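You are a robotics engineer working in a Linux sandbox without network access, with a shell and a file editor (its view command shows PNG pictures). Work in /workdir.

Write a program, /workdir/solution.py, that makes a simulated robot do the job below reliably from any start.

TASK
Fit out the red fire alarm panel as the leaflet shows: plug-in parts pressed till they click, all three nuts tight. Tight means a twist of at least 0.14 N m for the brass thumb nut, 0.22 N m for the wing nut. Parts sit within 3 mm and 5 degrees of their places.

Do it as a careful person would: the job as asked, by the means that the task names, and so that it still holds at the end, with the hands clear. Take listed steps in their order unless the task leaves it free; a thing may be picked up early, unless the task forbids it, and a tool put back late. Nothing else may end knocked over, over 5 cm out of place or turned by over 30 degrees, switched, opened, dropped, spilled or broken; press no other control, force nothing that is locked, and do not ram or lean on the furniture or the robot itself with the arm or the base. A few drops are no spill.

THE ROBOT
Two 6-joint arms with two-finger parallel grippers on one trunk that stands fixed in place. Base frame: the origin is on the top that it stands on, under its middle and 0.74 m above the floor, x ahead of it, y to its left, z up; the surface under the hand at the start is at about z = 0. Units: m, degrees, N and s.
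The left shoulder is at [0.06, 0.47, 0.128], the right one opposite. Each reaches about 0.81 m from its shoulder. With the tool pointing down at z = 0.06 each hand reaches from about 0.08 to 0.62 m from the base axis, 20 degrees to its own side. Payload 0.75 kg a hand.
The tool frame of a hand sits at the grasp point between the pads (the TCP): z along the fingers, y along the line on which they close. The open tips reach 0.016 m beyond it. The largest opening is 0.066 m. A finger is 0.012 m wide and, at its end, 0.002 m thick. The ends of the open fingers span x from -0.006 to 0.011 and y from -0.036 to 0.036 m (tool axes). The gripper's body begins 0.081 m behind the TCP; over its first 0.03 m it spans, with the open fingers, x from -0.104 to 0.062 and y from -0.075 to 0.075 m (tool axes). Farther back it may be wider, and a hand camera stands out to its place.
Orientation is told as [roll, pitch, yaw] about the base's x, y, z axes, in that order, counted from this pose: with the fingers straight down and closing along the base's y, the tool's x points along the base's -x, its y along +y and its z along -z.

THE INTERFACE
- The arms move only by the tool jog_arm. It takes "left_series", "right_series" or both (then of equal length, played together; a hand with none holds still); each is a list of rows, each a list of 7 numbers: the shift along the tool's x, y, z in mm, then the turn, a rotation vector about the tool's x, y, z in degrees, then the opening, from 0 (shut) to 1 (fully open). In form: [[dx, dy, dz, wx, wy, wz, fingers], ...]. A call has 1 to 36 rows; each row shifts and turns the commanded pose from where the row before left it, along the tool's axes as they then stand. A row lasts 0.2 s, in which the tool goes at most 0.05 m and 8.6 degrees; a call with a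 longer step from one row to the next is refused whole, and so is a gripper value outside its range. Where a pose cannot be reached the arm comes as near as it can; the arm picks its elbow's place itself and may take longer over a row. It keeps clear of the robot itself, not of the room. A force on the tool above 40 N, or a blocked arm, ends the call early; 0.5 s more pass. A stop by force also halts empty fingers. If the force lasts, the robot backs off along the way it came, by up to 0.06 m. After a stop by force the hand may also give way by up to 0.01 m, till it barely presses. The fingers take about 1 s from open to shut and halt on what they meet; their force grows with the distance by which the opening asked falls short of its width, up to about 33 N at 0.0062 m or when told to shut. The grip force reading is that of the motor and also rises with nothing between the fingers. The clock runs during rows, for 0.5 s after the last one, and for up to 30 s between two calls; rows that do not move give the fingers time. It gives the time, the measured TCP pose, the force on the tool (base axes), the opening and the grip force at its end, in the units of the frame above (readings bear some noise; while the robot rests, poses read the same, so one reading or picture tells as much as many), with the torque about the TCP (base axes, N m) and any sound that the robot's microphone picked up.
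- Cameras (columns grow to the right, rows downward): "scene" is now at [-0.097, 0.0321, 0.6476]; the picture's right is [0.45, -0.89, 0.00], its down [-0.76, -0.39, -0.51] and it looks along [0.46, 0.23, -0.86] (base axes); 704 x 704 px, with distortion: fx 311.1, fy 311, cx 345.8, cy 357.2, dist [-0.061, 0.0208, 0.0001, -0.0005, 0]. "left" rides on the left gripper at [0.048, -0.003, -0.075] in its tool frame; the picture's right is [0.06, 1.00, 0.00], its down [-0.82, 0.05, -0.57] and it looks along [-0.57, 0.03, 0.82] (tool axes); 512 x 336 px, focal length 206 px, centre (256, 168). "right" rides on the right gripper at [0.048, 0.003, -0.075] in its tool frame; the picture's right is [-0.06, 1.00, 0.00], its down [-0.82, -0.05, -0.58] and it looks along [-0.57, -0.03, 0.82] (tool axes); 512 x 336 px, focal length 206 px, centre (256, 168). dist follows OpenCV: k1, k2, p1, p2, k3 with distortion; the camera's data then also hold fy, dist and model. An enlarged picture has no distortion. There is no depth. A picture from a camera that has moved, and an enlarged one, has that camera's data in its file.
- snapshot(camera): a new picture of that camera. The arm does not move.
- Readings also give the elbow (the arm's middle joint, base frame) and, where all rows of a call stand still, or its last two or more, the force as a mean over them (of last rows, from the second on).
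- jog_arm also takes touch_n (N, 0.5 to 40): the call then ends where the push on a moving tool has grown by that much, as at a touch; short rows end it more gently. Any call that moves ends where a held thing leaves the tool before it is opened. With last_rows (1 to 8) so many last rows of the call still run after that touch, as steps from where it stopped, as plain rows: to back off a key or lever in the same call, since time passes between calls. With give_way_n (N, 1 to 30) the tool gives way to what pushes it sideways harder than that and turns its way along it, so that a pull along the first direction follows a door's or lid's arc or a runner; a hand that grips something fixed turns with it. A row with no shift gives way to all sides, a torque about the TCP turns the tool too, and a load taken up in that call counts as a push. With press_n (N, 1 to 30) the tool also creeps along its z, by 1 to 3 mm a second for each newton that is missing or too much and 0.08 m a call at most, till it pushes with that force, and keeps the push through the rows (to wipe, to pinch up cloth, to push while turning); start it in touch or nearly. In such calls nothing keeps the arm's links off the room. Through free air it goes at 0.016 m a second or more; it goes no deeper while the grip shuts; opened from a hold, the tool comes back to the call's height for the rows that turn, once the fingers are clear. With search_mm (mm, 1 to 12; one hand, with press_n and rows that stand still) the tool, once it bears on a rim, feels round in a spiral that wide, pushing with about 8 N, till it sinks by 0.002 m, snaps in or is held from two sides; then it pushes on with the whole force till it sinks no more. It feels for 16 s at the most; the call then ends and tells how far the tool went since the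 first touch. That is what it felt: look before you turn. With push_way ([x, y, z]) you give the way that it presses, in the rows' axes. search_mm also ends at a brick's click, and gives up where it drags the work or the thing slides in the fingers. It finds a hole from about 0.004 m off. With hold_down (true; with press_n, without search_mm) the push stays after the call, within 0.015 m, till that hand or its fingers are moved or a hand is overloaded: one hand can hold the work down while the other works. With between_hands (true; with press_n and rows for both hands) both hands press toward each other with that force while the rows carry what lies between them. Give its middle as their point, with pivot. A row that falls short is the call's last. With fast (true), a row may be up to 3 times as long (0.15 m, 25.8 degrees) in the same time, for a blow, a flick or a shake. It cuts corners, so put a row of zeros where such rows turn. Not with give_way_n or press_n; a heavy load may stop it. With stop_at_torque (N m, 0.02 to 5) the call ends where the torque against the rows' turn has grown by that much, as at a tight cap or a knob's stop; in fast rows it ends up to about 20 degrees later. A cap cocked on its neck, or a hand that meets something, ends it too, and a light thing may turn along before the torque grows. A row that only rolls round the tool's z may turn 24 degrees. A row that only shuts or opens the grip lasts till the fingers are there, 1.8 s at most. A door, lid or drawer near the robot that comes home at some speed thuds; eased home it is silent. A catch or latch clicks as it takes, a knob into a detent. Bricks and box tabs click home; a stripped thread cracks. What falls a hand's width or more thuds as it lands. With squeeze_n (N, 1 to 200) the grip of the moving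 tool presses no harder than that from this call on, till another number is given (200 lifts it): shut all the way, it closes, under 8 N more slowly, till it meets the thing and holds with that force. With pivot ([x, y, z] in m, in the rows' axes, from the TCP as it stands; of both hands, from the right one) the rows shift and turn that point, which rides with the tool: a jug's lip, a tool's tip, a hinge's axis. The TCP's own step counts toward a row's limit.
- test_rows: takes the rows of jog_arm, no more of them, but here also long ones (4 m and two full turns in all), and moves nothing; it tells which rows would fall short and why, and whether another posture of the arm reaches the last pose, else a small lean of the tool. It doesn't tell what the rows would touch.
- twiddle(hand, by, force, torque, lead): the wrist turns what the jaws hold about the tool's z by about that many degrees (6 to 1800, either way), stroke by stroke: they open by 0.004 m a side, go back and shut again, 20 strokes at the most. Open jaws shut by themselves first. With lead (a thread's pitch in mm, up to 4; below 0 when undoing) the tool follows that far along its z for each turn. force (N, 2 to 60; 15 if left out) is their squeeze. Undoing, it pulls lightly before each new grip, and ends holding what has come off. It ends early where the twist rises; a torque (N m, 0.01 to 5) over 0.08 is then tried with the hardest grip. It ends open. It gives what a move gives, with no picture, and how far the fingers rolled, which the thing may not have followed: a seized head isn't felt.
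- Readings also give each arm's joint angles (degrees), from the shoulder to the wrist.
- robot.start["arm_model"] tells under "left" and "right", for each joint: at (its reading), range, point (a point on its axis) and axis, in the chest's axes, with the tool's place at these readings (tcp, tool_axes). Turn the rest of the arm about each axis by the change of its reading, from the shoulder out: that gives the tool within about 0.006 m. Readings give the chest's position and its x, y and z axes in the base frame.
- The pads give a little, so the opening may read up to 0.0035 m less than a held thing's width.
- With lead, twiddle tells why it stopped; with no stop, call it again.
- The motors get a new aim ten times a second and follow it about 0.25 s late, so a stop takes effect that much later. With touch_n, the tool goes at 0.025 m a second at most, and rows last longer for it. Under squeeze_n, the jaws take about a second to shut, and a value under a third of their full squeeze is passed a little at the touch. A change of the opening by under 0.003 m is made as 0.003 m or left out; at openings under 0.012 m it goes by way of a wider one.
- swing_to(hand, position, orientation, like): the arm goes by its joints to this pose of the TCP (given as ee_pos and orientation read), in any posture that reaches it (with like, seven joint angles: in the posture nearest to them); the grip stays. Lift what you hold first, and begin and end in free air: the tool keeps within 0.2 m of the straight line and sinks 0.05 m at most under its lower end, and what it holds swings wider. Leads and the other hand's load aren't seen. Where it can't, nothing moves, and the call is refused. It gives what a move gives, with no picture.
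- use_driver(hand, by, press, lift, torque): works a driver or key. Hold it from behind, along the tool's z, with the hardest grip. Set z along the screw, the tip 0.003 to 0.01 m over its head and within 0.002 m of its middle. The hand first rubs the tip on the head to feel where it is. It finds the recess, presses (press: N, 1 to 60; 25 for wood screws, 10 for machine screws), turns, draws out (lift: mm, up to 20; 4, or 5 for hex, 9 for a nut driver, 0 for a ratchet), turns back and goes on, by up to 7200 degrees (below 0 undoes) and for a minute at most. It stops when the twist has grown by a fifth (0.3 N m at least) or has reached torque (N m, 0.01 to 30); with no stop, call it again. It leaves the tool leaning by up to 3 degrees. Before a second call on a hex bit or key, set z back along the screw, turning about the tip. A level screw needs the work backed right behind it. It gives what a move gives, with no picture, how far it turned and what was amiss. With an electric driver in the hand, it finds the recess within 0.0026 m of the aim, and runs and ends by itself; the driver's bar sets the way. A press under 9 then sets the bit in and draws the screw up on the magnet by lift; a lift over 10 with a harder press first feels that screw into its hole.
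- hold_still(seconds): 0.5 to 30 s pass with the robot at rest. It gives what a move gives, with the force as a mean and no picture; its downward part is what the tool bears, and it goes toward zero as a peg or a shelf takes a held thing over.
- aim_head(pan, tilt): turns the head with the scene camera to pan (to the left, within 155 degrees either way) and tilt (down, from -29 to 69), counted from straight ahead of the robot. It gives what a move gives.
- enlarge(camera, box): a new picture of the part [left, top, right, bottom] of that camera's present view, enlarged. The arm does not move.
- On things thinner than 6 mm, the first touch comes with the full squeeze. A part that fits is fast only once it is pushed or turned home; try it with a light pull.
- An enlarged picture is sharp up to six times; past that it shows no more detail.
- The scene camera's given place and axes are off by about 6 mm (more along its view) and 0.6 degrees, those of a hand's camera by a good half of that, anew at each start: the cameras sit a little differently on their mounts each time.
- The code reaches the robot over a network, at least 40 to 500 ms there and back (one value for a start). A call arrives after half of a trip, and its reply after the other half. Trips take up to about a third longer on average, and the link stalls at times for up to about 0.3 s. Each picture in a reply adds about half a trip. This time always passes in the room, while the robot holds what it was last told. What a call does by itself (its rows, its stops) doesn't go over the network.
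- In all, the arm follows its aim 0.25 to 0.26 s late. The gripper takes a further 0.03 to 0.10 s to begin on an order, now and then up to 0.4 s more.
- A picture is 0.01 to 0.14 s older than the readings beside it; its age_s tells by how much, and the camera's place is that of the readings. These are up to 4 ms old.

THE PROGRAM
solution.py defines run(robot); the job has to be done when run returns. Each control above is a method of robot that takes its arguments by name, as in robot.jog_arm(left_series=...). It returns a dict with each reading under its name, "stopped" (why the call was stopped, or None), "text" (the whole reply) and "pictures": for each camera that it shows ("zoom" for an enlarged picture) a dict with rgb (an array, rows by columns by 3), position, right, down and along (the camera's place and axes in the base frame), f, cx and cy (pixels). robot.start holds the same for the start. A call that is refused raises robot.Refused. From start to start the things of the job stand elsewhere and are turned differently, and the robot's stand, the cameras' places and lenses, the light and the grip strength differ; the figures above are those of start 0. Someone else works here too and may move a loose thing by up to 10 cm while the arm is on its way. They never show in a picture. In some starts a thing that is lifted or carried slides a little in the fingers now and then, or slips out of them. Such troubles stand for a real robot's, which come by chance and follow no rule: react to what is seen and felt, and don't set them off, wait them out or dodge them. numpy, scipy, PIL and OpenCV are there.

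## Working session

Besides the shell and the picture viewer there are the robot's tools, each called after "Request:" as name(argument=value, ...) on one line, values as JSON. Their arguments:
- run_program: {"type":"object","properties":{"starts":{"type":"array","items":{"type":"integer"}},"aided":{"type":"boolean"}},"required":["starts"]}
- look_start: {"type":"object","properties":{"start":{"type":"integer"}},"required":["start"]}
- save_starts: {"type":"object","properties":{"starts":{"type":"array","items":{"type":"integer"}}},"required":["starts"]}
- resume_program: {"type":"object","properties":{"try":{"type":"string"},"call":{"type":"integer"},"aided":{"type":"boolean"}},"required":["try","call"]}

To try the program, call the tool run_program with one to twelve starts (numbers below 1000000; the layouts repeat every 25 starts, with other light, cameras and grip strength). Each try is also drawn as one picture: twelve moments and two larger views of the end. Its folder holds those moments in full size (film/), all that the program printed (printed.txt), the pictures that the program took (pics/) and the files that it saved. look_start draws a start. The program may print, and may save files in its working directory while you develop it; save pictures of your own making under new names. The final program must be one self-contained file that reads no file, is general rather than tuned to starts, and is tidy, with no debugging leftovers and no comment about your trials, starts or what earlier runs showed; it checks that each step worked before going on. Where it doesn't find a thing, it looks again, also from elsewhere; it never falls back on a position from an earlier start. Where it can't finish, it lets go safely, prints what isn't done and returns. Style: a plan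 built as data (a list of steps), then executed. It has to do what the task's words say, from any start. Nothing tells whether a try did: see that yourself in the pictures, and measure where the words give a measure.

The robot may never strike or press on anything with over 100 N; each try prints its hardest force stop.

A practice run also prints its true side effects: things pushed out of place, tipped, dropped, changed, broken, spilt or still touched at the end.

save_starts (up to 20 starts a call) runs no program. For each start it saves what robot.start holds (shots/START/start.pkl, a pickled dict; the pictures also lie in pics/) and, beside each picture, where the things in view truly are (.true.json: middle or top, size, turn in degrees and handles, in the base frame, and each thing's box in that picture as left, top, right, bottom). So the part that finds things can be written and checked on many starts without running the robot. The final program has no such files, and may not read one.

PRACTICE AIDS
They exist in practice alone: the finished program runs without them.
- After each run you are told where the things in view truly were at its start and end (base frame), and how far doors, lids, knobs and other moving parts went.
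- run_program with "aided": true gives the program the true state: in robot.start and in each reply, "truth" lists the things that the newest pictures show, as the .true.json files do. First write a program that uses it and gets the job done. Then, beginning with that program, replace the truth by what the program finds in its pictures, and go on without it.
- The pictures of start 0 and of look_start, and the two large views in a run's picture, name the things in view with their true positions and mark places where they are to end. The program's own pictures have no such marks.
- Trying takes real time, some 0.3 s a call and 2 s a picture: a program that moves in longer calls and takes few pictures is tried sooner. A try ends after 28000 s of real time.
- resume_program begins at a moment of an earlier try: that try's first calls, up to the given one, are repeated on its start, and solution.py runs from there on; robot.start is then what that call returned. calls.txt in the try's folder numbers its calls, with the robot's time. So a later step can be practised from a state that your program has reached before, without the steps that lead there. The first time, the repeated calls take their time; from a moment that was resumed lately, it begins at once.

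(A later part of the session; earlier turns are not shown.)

View /workdir/tmp/a.jpg

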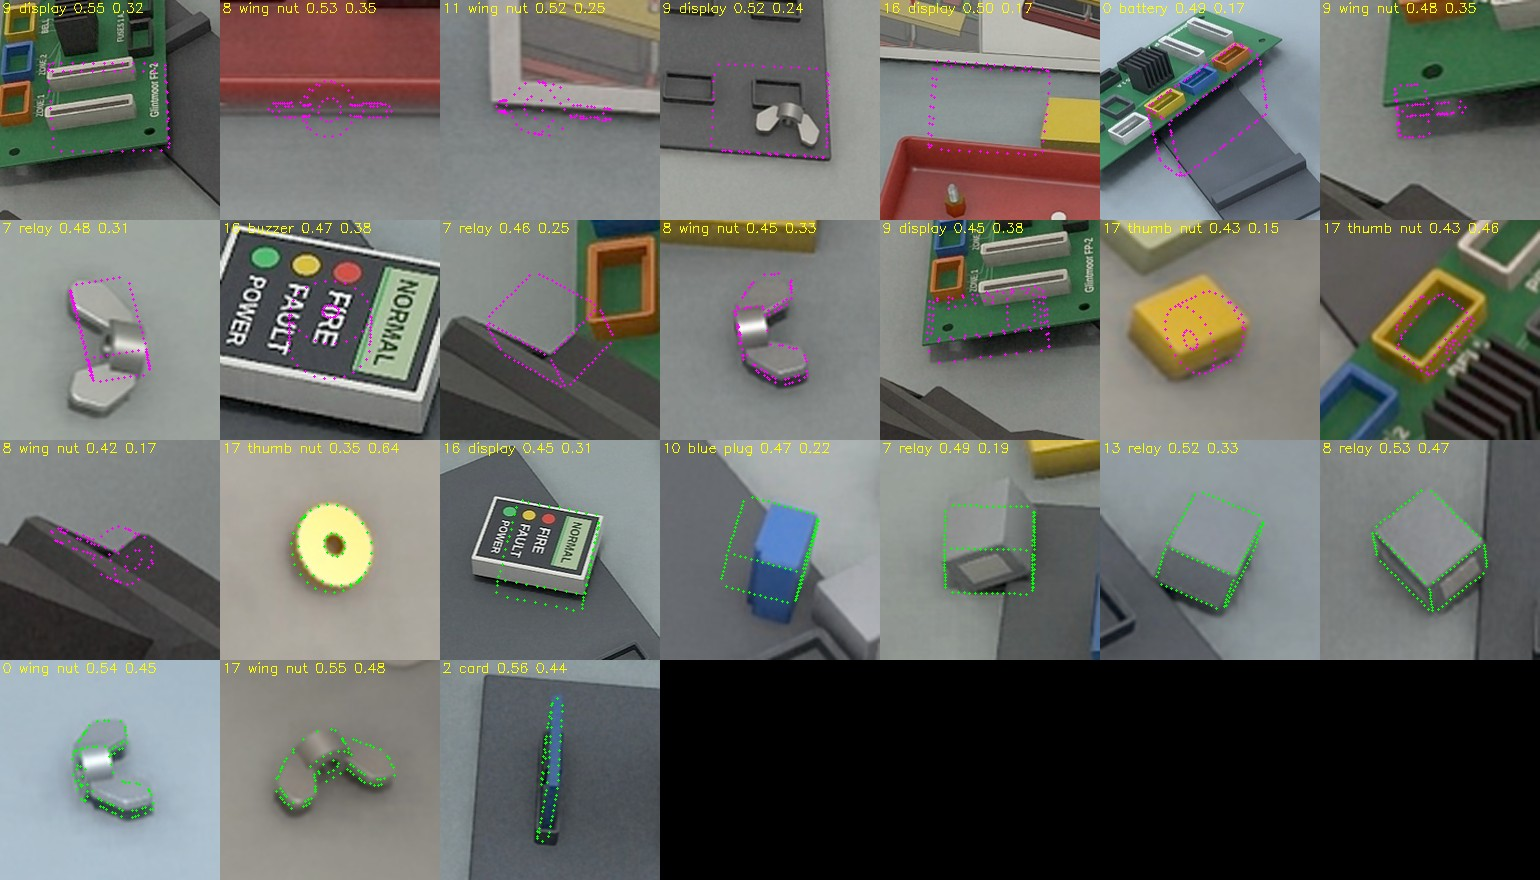

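```bash
cd /workdir && wc -l src/*.py && ls runs | tail -5
```

```text
   109 src/a_geometry.py
   102 src/b_solids.py
   229 src/c_models.py
   339 src/d_vision.py
    46 src/e_kinematics.py
   282 src/f_arm.py
   142 src/g_calibration.py
    64 src/h_clearance.py
   247 src/i_survey.py
   423 src/j_planning.py
   628 src/k_job.py
    37 src/l_plan.py
  2648 total
021_start21
021_start22
021_start23
022_start0
022_start1
```

```bash
cd /workdir && cat src/d_vision.py
```

```text
# ---------------------------------------------------------------------------
# Vision: shapes are matched to the edges of pictures.
# ---------------------------------------------------------------------------

def tone(rgb):
    """Colours on a scale where equal ratios look about equally far apart."""
    return np.log(np.asarray(rgb, np.float32) + np.float32(22))


def chroma(tones):
    return tones - tones.mean(-1, keepdims=True)


def dye_share(chromas, dye):
    """How much of a hue there is in colours, from 0 to 1."""
    hue = unit(chroma(tone(dye)))
    along = chromas @ hue
    return np.clip((along - np.linalg.norm(chromas - along[..., None] * hue, axis=-1) - 0.03) / 0.3, 0, 1)


def edge_maps(tones, faint):
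    """How much edge there is in each of eight directions; a slope as small as faint counts half."""
    gx, gy = cv2.Scharr(tones, -1, 1, 0) / 32, cv2.Scharr(tones, -1, 0, 1) / 32
    xx, xy, yy = (gx * gx).sum(2), (gx * gy).sum(2), (gy * gy).sum(2)
    strength = np.hypot(xx - yy, 2 * xy)
    strength = strength / (strength + np.float32(faint) ** 2)
    angle = np.arctan2(2 * xy, xx - yy)
    maps = [strength * np.maximum(np.cos(angle - np.float32(k * math.pi / 4)), 0) ** 2 for k in range(8)]
    return [cv2.GaussianBlur(m, (0, 0), 0.7) for m in maps]


def camera_pose(picture):
    axes = np.stack([picture["right"], picture["down"], picture["along"]], 1)
    return pose(picture["position"], Rotation.from_matrix(axes).as_matrix())


class View:
    """A picture without distortion, its camera's pose, and (shape, pose) pairs that may hide things in it."""

    def __init__(self, picture, T=None, screens=()):
        self.rgb = np.asarray(picture["rgb"])
        self.height, self.width = self.rgb.shape[:2]
        self.f = picture["f"]
        self.centre = np.array([picture["cx"], picture["cy"]]) - 0.5
        self.T = camera_pose(picture) if T is None else T
        self.screens = list(screens)
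        self.reading = None

    @property
    @functools.lru_cache(maxsize=4)
    def tones(self):
        return cv2.GaussianBlur(tone(self.rgb), (0, 0), 0.8)

    def grain(self):
        steps = np.linalg.norm(self.tones[::4, 2::4] - self.tones[::4, :-2:4], axis=2) / 2
        return max(float(np.median(steps)), 0.003)

    @functools.lru_cache(maxsize=3)
    def stain(self, dye):
        """How much of a hue each pixel has, once the colour cast is taken off."""
        chromas = chroma(self.tones)
        some = chromas[::4, ::4].reshape(-1, 3)
        return dye_share(chromas - np.average(some, 0, np.exp(-100 * (some ** 2).sum(1)) + 1e-9), dye).astype(np.float32)

    def pixels(self, points):
        q = (np.asarray(points) - self.T[:3, 3]) @ self.T[:3, :3]
        return self.centre + self.f * q[..., :2] / np.maximum(q[..., 2:], 1e-3)

    def depth(self, points):
        return (np.asarray(points) - self.T[:3, 3]) @ self.T[:3, 2]

    def rays(self, pixels):
        flat = (np.asarray(pixels) - self.centre) / self.f
        return np.concatenate([flat, np.ones_like(flat[..., :1])], -1) @ self.T[:3, :3].T

    def on_level(self, pixels, z):
        rays = self.rays(pixels)
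        return self.T[:3, 3] + rays * ((z - self.T[2, 3]) / rays[..., 2:])

    def inside(self, pixels, margin=3):
        return ((pixels > margin) & (pixels < np.array([self.width, self.height]) - 1 - margin)).all(-1)

    def sample(self, image, pixels):
        grid = np.asarray(pixels, np.float32)
        grid = grid if grid.ndim == 3 else grid[:, None]
        values = cv2.remap(image, grid[..., 0], grid[..., 1], cv2.INTER_LINEAR, borderMode=cv2.BORDER_REPLICATE)
        return values if np.ndim(pixels) == 3 else values[:, 0]

    def behind(self, bodies, pixels, blur):
        """Which of these pixels lie within the outlines of some bodies."""
        mask = np.zeros((self.height, self.width), np.uint8)
        for shape, T in bodies:
            for solid in shape.solids:
                cv2.fillConvexPoly(mask, cv2.convexHull(self.pixels(apply(T, solid.corners)).astype(np.int32)), 1)
        return self.sample(cv2.dilate(mask, np.ones((blur, blur))), pixels) > 0

    def cast(self, pixels, bodies):
        """What each pixel would show: depth, number of the body and of its solid, colour and face normal."""
        count = len(pixels)
        depth, which, part = np.full(count, 9.0), np.full(count, -1), np.full(count, -1)
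        colour, normal = np.zeros((count, 3)), np.zeros((count, 3))
        rays = self.rays(pixels)
        for number, (shape, T) in enumerate(bodies):
            corners = apply(T, shape.boxes)
            spots = self.pixels(corners)
            low, high = spots.min(1), spots.max(1)
            ray, solid = np.nonzero((pixels[:, :1] > low[:, 0]) & (pixels[:, :1] < high[:, 0])
                                    & (pixels[:, 1:] > low[:, 1]) & (pixels[:, 1:] < high[:, 1]))
            if not len(ray):
                continue
            eye = apply(inverse(T), self.T[:3, 3])
            outside = (shape.planes[..., :3] @ eye + shape.planes[..., 3])[solid]
            rate = np.einsum("ijk,ik->ij", shape.planes[solid, :, :3], rays[ray] @ T[:3, :3])
            reach = -outside / np.where(np.abs(rate) < 1e-9, 1e-9, rate)
            entering = np.where(rate <= -1e-9, reach, -9.0)
            face, near = entering.argmax(1), entering.max(1)
            hit = (near < np.where(rate > -1e-9, reach, 9.0).min(1)) & (near > 0) & (near < depth[ray])
            order = np.flatnonzero(hit)[np.argsort(-near[hit])]
            ray, solid = ray[order], solid[order]
            depth[ray], which[ray], part[ray] = near[order], number, solid
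            colour[ray] = shape.colours[solid, face[order]]
            normal[ray] = shape.planes[solid, face[order], :3] @ T[:3, :3].T
        return depth, which, part, colour, normal

    @functools.lru_cache(maxsize=2)
    def slope(self, scale, dye=None):
        """The edge maps at a reduced size; where a dye is sought, half of them is its own edges."""
        def small(image):
            return np.atleast_3d(cv2.resize(image, None, fx=1 / scale, fy=1 / scale, interpolation=cv2.INTER_AREA))

        maps = edge_maps(small(self.tones), 0.012 + 2.5 * self.grain / scale)
        return [(a + b) / 2 for a, b in zip(maps, edge_maps(small(self.stain(dye)).repeat(3, 2), 0.12))] if dye else maps


def pixel_grid(view, low, high):
    pixels = np.stack(np.meshgrid(*np.linspace(low, high, 70).T), -1).reshape(-1, 2)
    return pixels[view.inside(pixels)]


class Outline:
    """The edge points of a shape that a view should show, with the change of colour across each."""

    def __init__(self, view, shape, T, others=(), most=700):
        R = T[:3, :3]
        eye = apply(inverse(T), view.T[:3, 3])
        sight = unit(eye - shape.points)
        front_a, front_b = (sight * shape.face_a).sum(1) > 0, (sight * shape.face_b).sum(1) > 0
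        bend = (shape.face_a * shape.face_b).sum(1)
        points = apply(T, shape.points)
        pixels = view.pixels(points)
        wanted = (front_a ^ front_b) | (front_a & front_b & (bend < 0.9))
        wanted &= view.inside(pixels) & (view.depth(points) > 0.02) & (np.abs((sight * shape.along).sum(1)) < 0.97)
        index = np.flatnonzero(wanted)
        if len(index) > 2 * most:
            index = index[np.linspace(0, len(index) - 1, 2 * most).astype(int)]
        points, pixels = points[index], pixels[index]
        along = unit(view.pixels(points + shape.along[index] @ R.T * 1e-4) - pixels)
        across = np.c_[-along[:, 1], along[:, 0]]
        bodies = [(shape, T), *others, *view.screens]
        probes = np.vstack([pixels - 1.3 * across, pixels + 1.3 * across, pixels])
        depth, which, part, colour, normal = (a.reshape(3, len(index), *a.shape[1:]) for a in view.cast(probes, bodies))
        own = view.depth(points)
        depth = np.where((which == 0) & (part == shape.owner[index]), own, depth)
        shown = (depth[2] > own - 0.4 * MM) & (depth[:2] > own * (1 - 8 / view.f) - MM).all(0)
        shown &= (which <= len(others)).all(0)
        shades = tone(colour * (0.62 + 0.38 * np.clip(normal[..., 2:], -0.5, 1)))
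        change = shades[1] - shades[0]
        bare = (which[:2] < 0).any(0)
        hue = chroma(shades)
        change[bare] = (hue[1] - hue[0])[bare]
        shown &= bare | (np.abs(change).max(1) > 0.01) | ((normal[0] * normal[1]).sum(1) < 0.9)
        shown &= (which[:2] >= 0).any(0)
        index = index[shown]
        outward = unit(shape.face_a[index] + shape.face_b[index])
        limb = unit(np.cross(sight[index], shape.along[index]))
        limb *= np.sign((limb * outward).sum(1))[:, None]
        bulge = np.where((front_a ^ front_b)[index, None], limb, outward)
        inward = (shape.face_a[index] + shape.face_b[index]) / np.maximum(1 + bend[index, None], 0.5)
        self.index = index
        self.points = apply(T, shape.points[index] + shape.bevel[index, None] * (bulge - inward))
        self.pixels, self.across, self.change = view.pixels(self.points), across[shown], change[shown]
        self.weight = np.where(bare | (np.abs(change).max(1) > 0.2), 1.0, 0.6)[shown]
        self.view = view

    def measure(self, reach):
        """Finds the picture's edges across each point, up to so many pixels away."""
        view = self.view
        steps = np.arange(-reach - 2, reach + 3.0)
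        line = self.pixels[:, None] + steps[:, None] * self.across[:, None]
        side = 1.5 * self.across[:, None, ::-1] * (1, -1)
        profile = sum(view.sample(view.tones, line + k * side) for k in (-1, 0, 1)) / 3
        slope = (profile[:, 2:] - profile[:, :-2]) / 2
        size = np.linalg.norm(slope, axis=2)
        before, here, after = size[:, :-2], size[:, 1:-1], size[:, 2:]
        peak = (here > before) & (here >= after)
        self.offsets = steps[2:-2] + np.clip(0.5 * (after - before) / np.maximum(2 * here - before - after, 1e-6), -1, 1)
        agree = (slope[:, 1:-1] * unit(self.change)[:, None]).sum(2) / (here + 1e-6)
        hue = chroma(self.change)
        despite_glare = (slope[:, 1:-1] * unit(hue)[:, None]).sum(2) / (0.35 * here + 0.01)
        agree = np.where(np.linalg.norm(hue, axis=1, keepdims=True) > 0.3, np.maximum(agree, despite_glare), agree)
        trust = 0.95 * np.minimum(np.linalg.norm(self.change, axis=1) / 0.7, 1)[:, None]
        clear = here ** 2 / (here ** 2 + (0.006 + 2 * view.grain) ** 2) * (0.6 + 0.4 * here / (here + 0.1))
        self.votes = peak * clear * (1 - trust * np.clip(0.6 - agree, 0, 1))

    def rates(self, about):
        """Pixels across the edge for each of the six parts of a step of the shape."""
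        view = self.view
        flat = (self.pixels - view.centre) / view.f
        push = np.c_[self.across, -(flat * self.across).sum(1)] @ view.T[:3, :3].T
        push *= (view.f / view.depth(self.points))[:, None]
        return np.c_[push, np.cross(self.points - about, push)]

    def match(self, moved, spread):
        """The likeliest edge offset for each point, and the faith in it."""
        odds = self.votes * np.exp(-0.5 * ((self.offsets - moved[:, None]) / spread) ** 2)
        total = odds.sum(1)
        return (odds * self.offsets).sum(1) / (total + 1e-9), self.weight * total / (total + 0.25)

    def agreement(self, moved, spread=1.0):
        return (self.votes * np.exp(-0.5 * ((self.offsets - moved[:, None]) / spread) ** 2)).max(1)


def doubt(position, angle, axes=None):
    """The stiffness that holds a fit to its guess, from the likely errors along and about each axis."""
    stiffness = np.diag(1 / np.r_[np.broadcast_to(position, 3), np.broadcast_to(angle, 3)] ** 2)
    frame = np.kron(np.eye(2), np.eye(3) if axes is None else axes[:3, :3])
    return frame @ stiffness @ frame.T


class Fit:
    """A pose found in pictures: score is the share of the expected edges that are there."""

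    def __init__(self, T, score=0.0, count=0, stiffness=None):
        self.T, self.score, self.count, self.stiffness = T, score, count, stiffness


def spill(view, shape, T, others):
    """The share of a shape's dye in the picture round it that lies outside it and belongs to nothing else."""
    corners = view.pixels(apply(T, shape.boxes.reshape(-1, 3)))
    margin = 7 * MM * view.f / max(float(view.depth(apply(T, shape.middle))), 0.02)
    pixels = pixel_grid(view, corners.min(0) - margin, corners.max(0) + margin)
    if not len(pixels):
        return 1.0
    own = view.behind([(shape, T)], pixels, 5)
    _, which, _, colour, _ = view.cast(pixels, [*others, *view.screens])
    foreign = (which >= len(others)) | (dye_share(chroma(tone(colour)), shape.dye) > 0.3)
    stain = np.maximum(view.sample(view.stain(shape.dye), pixels) - 0.25, 0)
    return float((stain @ ~(own | foreign) + 3) / (stain @ (own | ~foreign) + 3))


def refine(views, shape, T, stiffness, others=(), spreads=(3.0, 1.5, 0.9), guess=None):
    """Moves a shape (or one shape for each view) till its edges lie on those of the views."""
    guess = T if guess is None else guess
    shapes = shape if isinstance(shape, list) else [shape] * len(views)
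    fit = Fit(T)
    for spread in spreads:
        outlines = [o for o in (Outline(v, s, T, others) for v, s in zip(views, shapes)) if len(o.points)]
        if sum(len(o.points) for o in outlines) < 8:
            return Fit(T)
        for outline in outlines:
            outline.measure(int(2.5 * spread + 2))
        rates = [o.rates(T[:3, 3]) for o in outlines]
        step, away = np.zeros(6), difference(T, guess)
        for _ in range(5):
            seen, pull = np.zeros((6, 6)), -stiffness @ away
            for outline, J in zip(outlines, rates):
                offset, faith = outline.match(J @ step, spread)
                faith = faith / (0.5 + spread) ** 2
                seen, pull = seen + (J.T * faith) @ J, pull + J.T @ (faith * offset)
            step = np.linalg.solve(seen + stiffness, pull)
        T = nudged(T, step)
        weights = np.concatenate([o.weight for o in outlines])
        agree = np.concatenate([o.agreement(J @ step) for o, J in zip(outlines, rates)])
        fit = Fit(T, float(agree @ weights / weights.sum()), len(weights), seen)
    if shapes[-1].dye:
        fit.score -= max(spill(views[-1], shapes[-1], T, others) - 0.04, 0)
    return fit


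def search(view, shape, poses, reach, others=(), grain=0.7 * MM, keep=3, level=True):
    """Slides each pose over the view by up to reach; gives the best few as (score, pose)."""
    found = []
    for T in poses:
        middle = apply(T, shape.middle)
        size = view.f / max(float(view.depth(middle)), 0.02)
        scale = int(np.clip(round(grain * size), 1, 10))
        outline = Outline(view, shape, T, others, most=160)
        if len(outline.points) < 8:
            continue
        maps = view.slope(scale, shape.dye)
        span = max(1, int(reach * size / scale))
        spots = np.rint((outline.pixels + 0.5) / scale - 0.5).astype(int)
        ways = np.rint(np.arctan2(outline.across[:, 1], outline.across[:, 0]) * 8 / math.pi).astype(int) % 8
        total = np.zeros((2 * span + 1, 2 * span + 1), np.float32)
        height, width = maps[0].shape
        for (u, v), way, weight in zip(spots, ways, outline.weight):
            left, top = max(u - span, 0), max(v - span, 0)
            patch = maps[way][top:min(v + span + 1, height), left:min(u + span + 1, width)]
            top, left = top - v + span, left - u + span
            total[top:top + patch.shape[0], left:left + patch.shape[1]] += np.float32(weight) * patch
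        total /= outline.weight.sum()
        for _ in range(min(keep, 2)):
            v, u = np.unravel_index(total.argmax(), total.shape)
            pixel = view.pixels(middle) + scale * np.array([u - span, v - span])
            there = view.on_level(pixel, middle[2]) if level else view.T[:3, 3] + view.rays(pixel) * view.depth(middle)
            found.append((float(total[v, u]), pose(there - middle) @ T))
            total[max(v - 3, 0):v + 4, max(u - 3, 0):u + 4] = 0
    return sorted(found, key=lambda f: -f[0])[:keep]


def fit_leaning(view, shape, fit, settle, others, grain):
    """Tries a thing tipped every way, as it is where it leans on something; settle fits it from a rough pose."""
    for tip in (24 * DEG, 12 * DEG):
        middle = apply(fit.T, shape.middle)
        poses = [nudged(fit.T, np.r_[0, 0, 0, tip * math.cos(a), tip * math.sin(a), spin * DEG], middle)
                 for a in np.arange(8) * math.pi / 4 for spin in (-8, 8)]
        tipped = [settle(T) for _, T in search(view, shape, poses, 4 * MM + shape.size.max() / 10, others, grain, level=False)]
        fit = max([fit, *tipped], key=lambda f: f.score - 0.05 * (f is not fit))
    return fit


def mark_evidence(view, marked, T, others):
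    """Above nothing where a view shows the marks that a block in this pose would show, below where it lacks them."""
    corners = view.pixels(apply(T, marked.boxes[0]))
    pixels = pixel_grid(view, corners.min(0), corners.max(0))
    depth, which, part, colour, normal = view.cast(pixels, [(marked, T), *others, *view.screens])
    odd = (part > 0) & (colour != marked.colours[0, 0]).any(1)
    local = apply(inverse(T), view.T[:3, 3] + view.rays(pixels) * depth[:, None])
    inner = (which == 0) & ((np.abs(local - marked.middle) > marked.size / 2 - 1.3 * MM).sum(1) < 2)
    tones, evidence = view.sample(view.tones, pixels), 0.0
    for face in (T[:3, 2], -T[:3, 1]):
        marks, plain = (inner & (normal @ face > 0.9) & wanted for wanted in (odd, part == 0))
        if min(marks.sum(), plain.sum()) > 15:
            oddness = np.linalg.norm(tones - np.median(tones[plain], axis=0), axis=1)
            evidence += np.clip(oddness[marks].mean() - 0.6 * oddness[plain].mean() - 0.1, -0.1, 0.1) * min(marks.sum() / 60, 1)
    return evidence
```

```bash
cd /workdir && cat src/i_survey.py
```

```text
# ---------------------------------------------------------------------------
# Finding things: pictures are laid onto a map of the bench, on which colour and edges tell where to look closer.
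# ---------------------------------------------------------------------------

SUPPORTS, FACING_ROBOT = (MAT, REST, CASE, BOARD), (LEAFLET, NEIGHBOUR)
WORKPLACE_HALF_WIDTH = 0.57
ROBOT_BLOCKS = blocks(np.eye(4), spans([span(5, 0, 100, 100, 0, 15), span(-20, 0, 100, 66, 0, 250)]
                                       + [span(60, y, *size) for y in (-470, 470)
                                          for size in ((204, 130, 0, 12), (130, 204, 0, 12), (124, 124, 0, 100))]))


class Thing:
    """One thing on the bench. T is its pose, or None while that is not known.

    While a hand holds it, grasp is its pose in the tool's frame, and gripped that pose as it was planned."""

    def __init__(self, kind):
        self.kind, self.T = kind, None
        self.votes, self.examined, self.fitted, self.wound, self.secured = None, False, False, False, False
        self.holder, self.grasp, self.gripped, self.width, self.askew = None, None, None, 0, False
        self.last_seen, self.misses, self.failures = None, [], 0

    def doubt(self):
        """It was not seen where it should be: it is looked at once more if it had been examined, else sought."""
        if not self.examined:
            self.misses.append(self.middle)
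            self.last_seen, self.T = self.T, None
        self.examined = False

    @property
    def shape(self):
        """A block's marks count once it is known which way up it is."""
        return self.kind.shape if self.kind.marked and self.votes is None else self.kind.close

    @property
    def middle(self):
        return apply(self.T, self.kind.middle)

    @property
    def body(self):
        return self.shape, self.T

    @property
    def blocks(self):
        return blocks(self.T, self.kind.hull)


def placed(things):
    return [thing for thing in things if thing.T is not None and not thing.holder]


def bodies_near(things, point, reach=0.07):
    return [t.body for t in placed(things) if norm(t.middle - point) < reach + norm(t.kind.size) / 2]


def ground_at(things, point):
    """The height of what a loose part at this spot would lie on."""
    levels = [0.0]
    for thing in placed(things):
        if thing.kind in SUPPORTS and (np.abs(apply(inverse(thing.T), point)[:2]) < thing.kind.hull[0, 3:5]).all():
            levels.append(thing.T[2, 3] + 2 * thing.kind.hull[0, 5])
    return max(levels)


class Survey:
    CELL, LEVEL, CORNER, CELLS = 1.5 * MM, 0.01, np.array([-0.02, -0.64]), (489, 1060)
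    GOOD, FAIR, SURE = 0.33, 0.42, 0.52

    def __init__(self, views, things):
        self.views, self.things = views, things
        self.points = self.point(np.moveaxis(np.indices(self.CELLS, np.float32), 0, -1))
        self.source, margin = np.full(self.CELLS, -1, np.int8), np.zeros(self.CELLS, np.float32)
        tones = np.zeros((*self.CELLS, 3), np.float32)
        for i, view in enumerate(views):
            pixels = view.pixels(self.points)
            inside = np.minimum(pixels, np.array([view.width, view.height]) - 1 - pixels).min(2)
            better = (inside > margin) & (view.depth(self.points) > 0.03) & ~view.behind(view.screens, pixels, 9)
            tones[better], margin[better], self.source[better] = view.sample(view.tones, pixels)[better], inside[better], i
        self.seen = cv2.erode((self.source >= 0).astype(np.uint8), np.ones((5, 5))) > 0
        self.edges = edge_maps(tones, 0.012 + views[0].grain)
        bare = self.seen & ~self.covered(placed(things)) & (np.abs(self.points[..., 0] - 0.3) < 0.25)
        self.bench = np.median(tones[bare if bare.any() else self.seen], axis=0)
        self.tints = self.tint(tones)

    def point(self, cells):
        flat = self.CORNER.astype(np.float32) + np.float32(self.CELL) * cells
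        return np.concatenate([flat, np.full_like(flat[..., :1], self.LEVEL)], -1)

    def tint(self, tones):
        return (tones - self.bench) @ np.array([[1 / 3, 1, 0], [1 / 3, -1, 1], [1 / 3, 0, -1]], np.float32)

    def paint(self, outlines, filled):
        """The cells onto which the cameras see these sets of points."""
        result = np.zeros(self.CELLS, bool)
        for i, view in enumerate(self.views):
            mask, eye = np.zeros(self.CELLS, np.uint8), view.T[:3, 3]
            for points in outlines:
                flat = eye + (points - eye) * ((eye[2] - self.LEVEL) / np.maximum(eye[2] - points[:, 2:], 0.05))
                cells = np.rint((flat[:, :2] - self.CORNER) / self.CELL).astype(np.int32)
                if filled:
                    cv2.fillConvexPoly(mask, cv2.convexHull(cells[:, ::-1]), 1)
                else:
                    mask[tuple(cells[((cells >= 0) & (cells < self.CELLS)).all(1)].T)] = 1
            result |= (self.source == i) & (mask if filled else cv2.dilate(mask, np.ones((4, 4)))).astype(bool)
        return result

    def covered(self, things):
        return self.paint(corners_of(np.vstack([ROBOT_BLOCKS, *(thing.blocks for thing in things)])), True)

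    def enclosure(self, free):
        """How far each cell is ringed, at the distance of a small part's outline, by edges."""
        sides = []
        for k, edges in enumerate(self.edges):
            way = np.array([math.cos(k * math.pi / 8), math.sin(k * math.pi / 8)])

            def stroke(start, end):
                ends = (tuple(int(round(v)) for v in 11 + at) for at in (start, end))
                return cv2.line(np.zeros((23, 23), np.uint8), *ends, 1)

            along = stroke(3 * way[::-1] * (1, -1), 3 * way[::-1] * (-1, 1))[8:15, 8:15].astype(np.float32)
            edges = cv2.filter2D(edges * free, -1, along / along.sum())
            sides.append([cv2.dilate(edges, stroke(4 * sign * way, 10.5 * sign * way), borderValue=0) for sign in (-1, 1)])
        rings = [(sum(four) - np.maximum.reduce(four)) / 3 for four in (sides[k] + sides[k + 4] for k in range(4))]
        return cv2.GaussianBlur(np.maximum.reduce(rings), (0, 0), 2)

    def oddness(self, free):
        """How much each cell differs from the bench, or from the flat thing, that lies beneath it."""
        zones, result = np.zeros(self.CELLS, np.int8), np.zeros(self.CELLS, np.float32)
        for i, thing in enumerate((t for t in placed(self.things) if t.kind in SUPPORTS), 1):
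            zones[self.paint(corners_of(thing.blocks[:1]), True)] = i
        for i in np.unique(zones[free]):
            plain = zone = free & (zones == i)
            for limit in (0.3, 0.12, 0.12):
                share = cv2.blur(plain.astype(np.float32), (45, 45))[..., None] + 1e-4
                change = np.linalg.norm(self.tints - cv2.blur(self.tints * plain[..., None], (45, 45)) / share, axis=2)
                plain = zone & (change < limit)
            result[zone] = (change ** 4 / (change ** 4 + 0.11 ** 4))[zone]
        return result

    @staticmethod
    def likeness(kind, tints):
        leeway = np.array([kind.tint[3], *[0.06 + 0.17 * norm(kind.tint[1:3])] * 2], np.float32)
        return np.exp(-0.5 * (((tints - kind.tint[:3].astype(np.float32)) / leeway) ** 2).sum(-1))

    def cue(self, kind, free):
        """For each cell, how likely a thing of this kind is there, and for a flat one how it would be turned."""
        alike, texture = self.likeness(kind, self.tints), np.maximum.reduce(self.edges)
        if kind.size.max() < CARD.size.max():
            unlined = ~self.paint([apply(t.T, t.kind.shape.points) for t in placed(self.things) if t.kind in SUPPORTS], False)
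            odd = np.abs(cv2.GaussianBlur(alike * self.oddness(free & unlined), (0, 0), 6))
            return np.sqrt(odd) * (self.enclosure(free & unlined) + 0.01) * free, None
        if kind in (SUPPLY, DISPLAY, BATTERY, CARD):
            marks = np.sqrt(alike) * texture if kind in (SUPPLY, DISPLAY) else alike
            return cv2.GaussianBlur(marks * free, (0, 0), kind.size.max() / 5 / self.CELL) * free, None
        marks = np.where(free, texture if kind is LEAFLET else np.sqrt(alike), 0.3 * (kind is REST))
        coarse = cv2.resize(marks, None, fx=1 / 3, fy=1 / 3, interpolation=cv2.INTER_AREA)
        half = kind.size[:2] * (1, 2.8 if kind is LEAFLET else 1) / 2
        reach = int(norm(half + 0.02) / self.CELL / 3)
        grid = np.moveaxis(np.indices((2 * reach + 1,) * 2) - reach, 0, -1) * 3 * self.CELL
        yaws, matches = (np.arange(-98, -81, 4) if kind in FACING_ROBOT else np.arange(0, 180, 4)) * DEG, []
        for yaw in yaws:
            beyond = (np.abs(grid @ turn(z=yaw)[:2, :2]) - half).max(2)
            template = (beyond < 0) - 1.0 * ((beyond > 0) & (beyond < 0.02))
            matches.append(cv2.filter2D(coarse, -1, template.astype(np.float32), borderType=cv2.BORDER_CONSTANT))
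        return tuple(cv2.resize(m, self.CELLS[::-1], interpolation=cv2.INTER_NEAREST)
                     for m in (np.max(matches, 0), yaws[np.argmax(matches, 0)]))

    def best_views(self, point):
        return sorted(self.views, key=lambda v: -np.min([p := v.pixels(point), (v.width, v.height) - p]))

    def settle(self, kind, T, others):
        """Fits a thing from a rough pose; its score counts edges and colour."""
        radius, leaning = norm(kind.size) / 2, kind is BOARD or np.abs(T[2, :3]).max() < math.cos(3 * DEG)
        views = self.best_views(apply(T, kind.middle))
        views = [view for view in views if norm(view.T[:3, 3] - views[0].T[:3, 3]) < MM][:1 if radius < 0.1 else 2]
        tips = 4 * DEG if leaning or radius < 0.045 else 0.4 * DEG
        stiffness = doubt((0.01, 0.01, 6 * MM if leaning and radius > 0.03 else 1.5 * MM), (tips, tips, 0.2))
        fit = refine(views, kind.shape, T, stiffness, others, (4, 2.2, 1.3) if radius < 0.06 else (9, 5, 2.5, 1.3))
        spots = apply(fit.T, kind.middle + kind.size * np.random.default_rng(0).uniform(-0.45, 0.45, (150, 3)))
        pixels = views[0].pixels(spots)
        pixels = pixels[views[0].inside(pixels)]
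        pixels = pixels[views[0].cast(pixels, [(kind.shape, fit.T), *others])[1] == 0]
        alike = self.likeness(kind, self.tint(views[0].sample(views[0].tones, pixels))) if len(pixels) > 20 else [0]
        fit.score *= min(1.0, float(np.percentile(alike, 75)) / 0.5) ** 0.5
        return fit

    def locate(self, kind, spot, view, yaw, anyhow):
        """The best fit of a thing near a spot of the map, lying as it mostly does or anyhow."""
        others = [] if kind is CASE else bodies_near(self.things, spot)
        radius, poses = norm(kind.size) / 2, []
        for rest in kind.rests if anyhow or kind in (THUMB_NUT, WING_NUT) else kind.rests[:1]:
            ground = 8 * MM if kind is BOARD else 0 if yaw is not None else ground_at(self.things, spot)
            height = apply(kind.resting(rest, 0, 0, ground), kind.middle)[2]
            x, y, _ = view.on_level(view.pixels(spot), min(height, 0.015) if kind in SUPPORTS else height)
            whole = 360 / max(kind.turns if abs(rest[2, 2]) > 0.9 else 1, 2 if kind.marked or kind in FACING_ROBOT else 1)
            if yaw is None:
                yaws = np.arange(0, whole, 15 if radius < 0.03 else 10) * DEG
            else:
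                yaws = yaw + np.add.outer(np.arange(0, whole, 180), (-3, 0, 3)).ravel() * DEG
            poses += [kind.resting(turn(z=a) @ rest, x, y, ground) for a in yaws]
        reach, grain = min(12 * MM + 0.3 * radius, 0.03), max(0.9 * MM, radius / 40)
        starts = search(view, kind.shape, poses, reach, others, grain, keep=4 if yaw is None else 2)
        starts = [T for score, T in starts if score > 0.8 * starts[0][0]]
        if kind is BOARD:
            starts = [T @ turn(y=a * DEG) for T in starts[:1] for a in (0, 7, -7)] + starts[1:]
        fit = max((self.settle(kind, T, others) for T in starts), key=lambda f: f.score, default=Fit(None))
        if anyhow and kind.grips and 0.15 < fit.score < self.SURE:
            fit = fit_leaning(view, kind.shape, fit, lambda T: self.settle(kind, T, others), others, grain)
        return fit

    def confirm(self, thing):
        """Checks that a thing is still about where it was; forgets its place if it is not."""
        kind, view, T, thing.T = thing.kind, self.best_views(thing.middle)[0], thing.T, None
        others = [] if kind in SUPPORTS else bodies_near(self.things, T[:3, 3])
        starts = search(view, kind.shape, [T], 5 * MM + 0.06 * kind.size.max(), others, 1.2 * MM, keep=1)
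        fit = self.settle(kind, starts[0][1], others) if starts else Fit(None)
        thing.T, thing.last_seen = fit.T if fit.score > self.GOOD else None, T

    def spots(self, kind, anywhere):
        """Where to look for a thing of this kind, the likeliest first: (point, view, yaw)."""
        beneath = () if kind in SUPPORTS else SUPPORTS if anywhere else (MAT, REST)
        free = self.seen & ~self.covered([t for t in placed(self.things) if t.kind not in beneath])
        for centre in [t for t in placed(self.things) if t.kind in (CASE, LEAFLET) and kind is not NEIGHBOUR][-1:]:
            free &= np.abs(self.points[..., 1] - centre.T[1, 3]) < WORKPLACE_HALF_WIDTH
        cue, yaws = self.cue(kind, free)
        apart = int(np.clip(0.3 * kind.size.max(), 0.012, 0.035) / self.CELL)
        if yaws is None:
            cue = cue * (cue == cv2.dilate(cue, np.ones((apart, apart))))
        while cue.max() > 0:
            cell = np.unravel_index(cue.argmax(), cue.shape)
            cv2.circle(cue, (int(cell[1]), int(cell[0])), apart, 0, -1)
            yield self.points[cell].astype(float), self.views[self.source[cell]], None if yaws is None else yaws[cell]

    def find(self, thing, least_score, anywhere=False):
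        """Looks for a thing where and how it mostly lies, or else in every way."""
        kind, best = thing.kind, Fit(None, least_score)
        enough = self.FAIR if kind in (*SUPPORTS, NEIGHBOUR) else self.SURE
        for spot, view, yaw in itertools.islice(self.spots(kind, anywhere), 9 if anywhere else 5):
            fit = self.locate(kind, spot, view, yaw, anywhere)
            if fit.score > best.score:
                middle = apply(fit.T, kind.middle)
                fit.score -= 0.08 * sum(norm(p - middle) < 0.014 for p in thing.misses)
                taken = any(norm(t.middle - middle) < 0.012 for t in placed(self.things) if t.kind not in SUPPORTS)
                best = fit if fit.score > best.score and not taken else best
            if best.T is not None and best.score > enough:
                break
        thing.T, thing.votes, thing.examined = best.T, None, False
```

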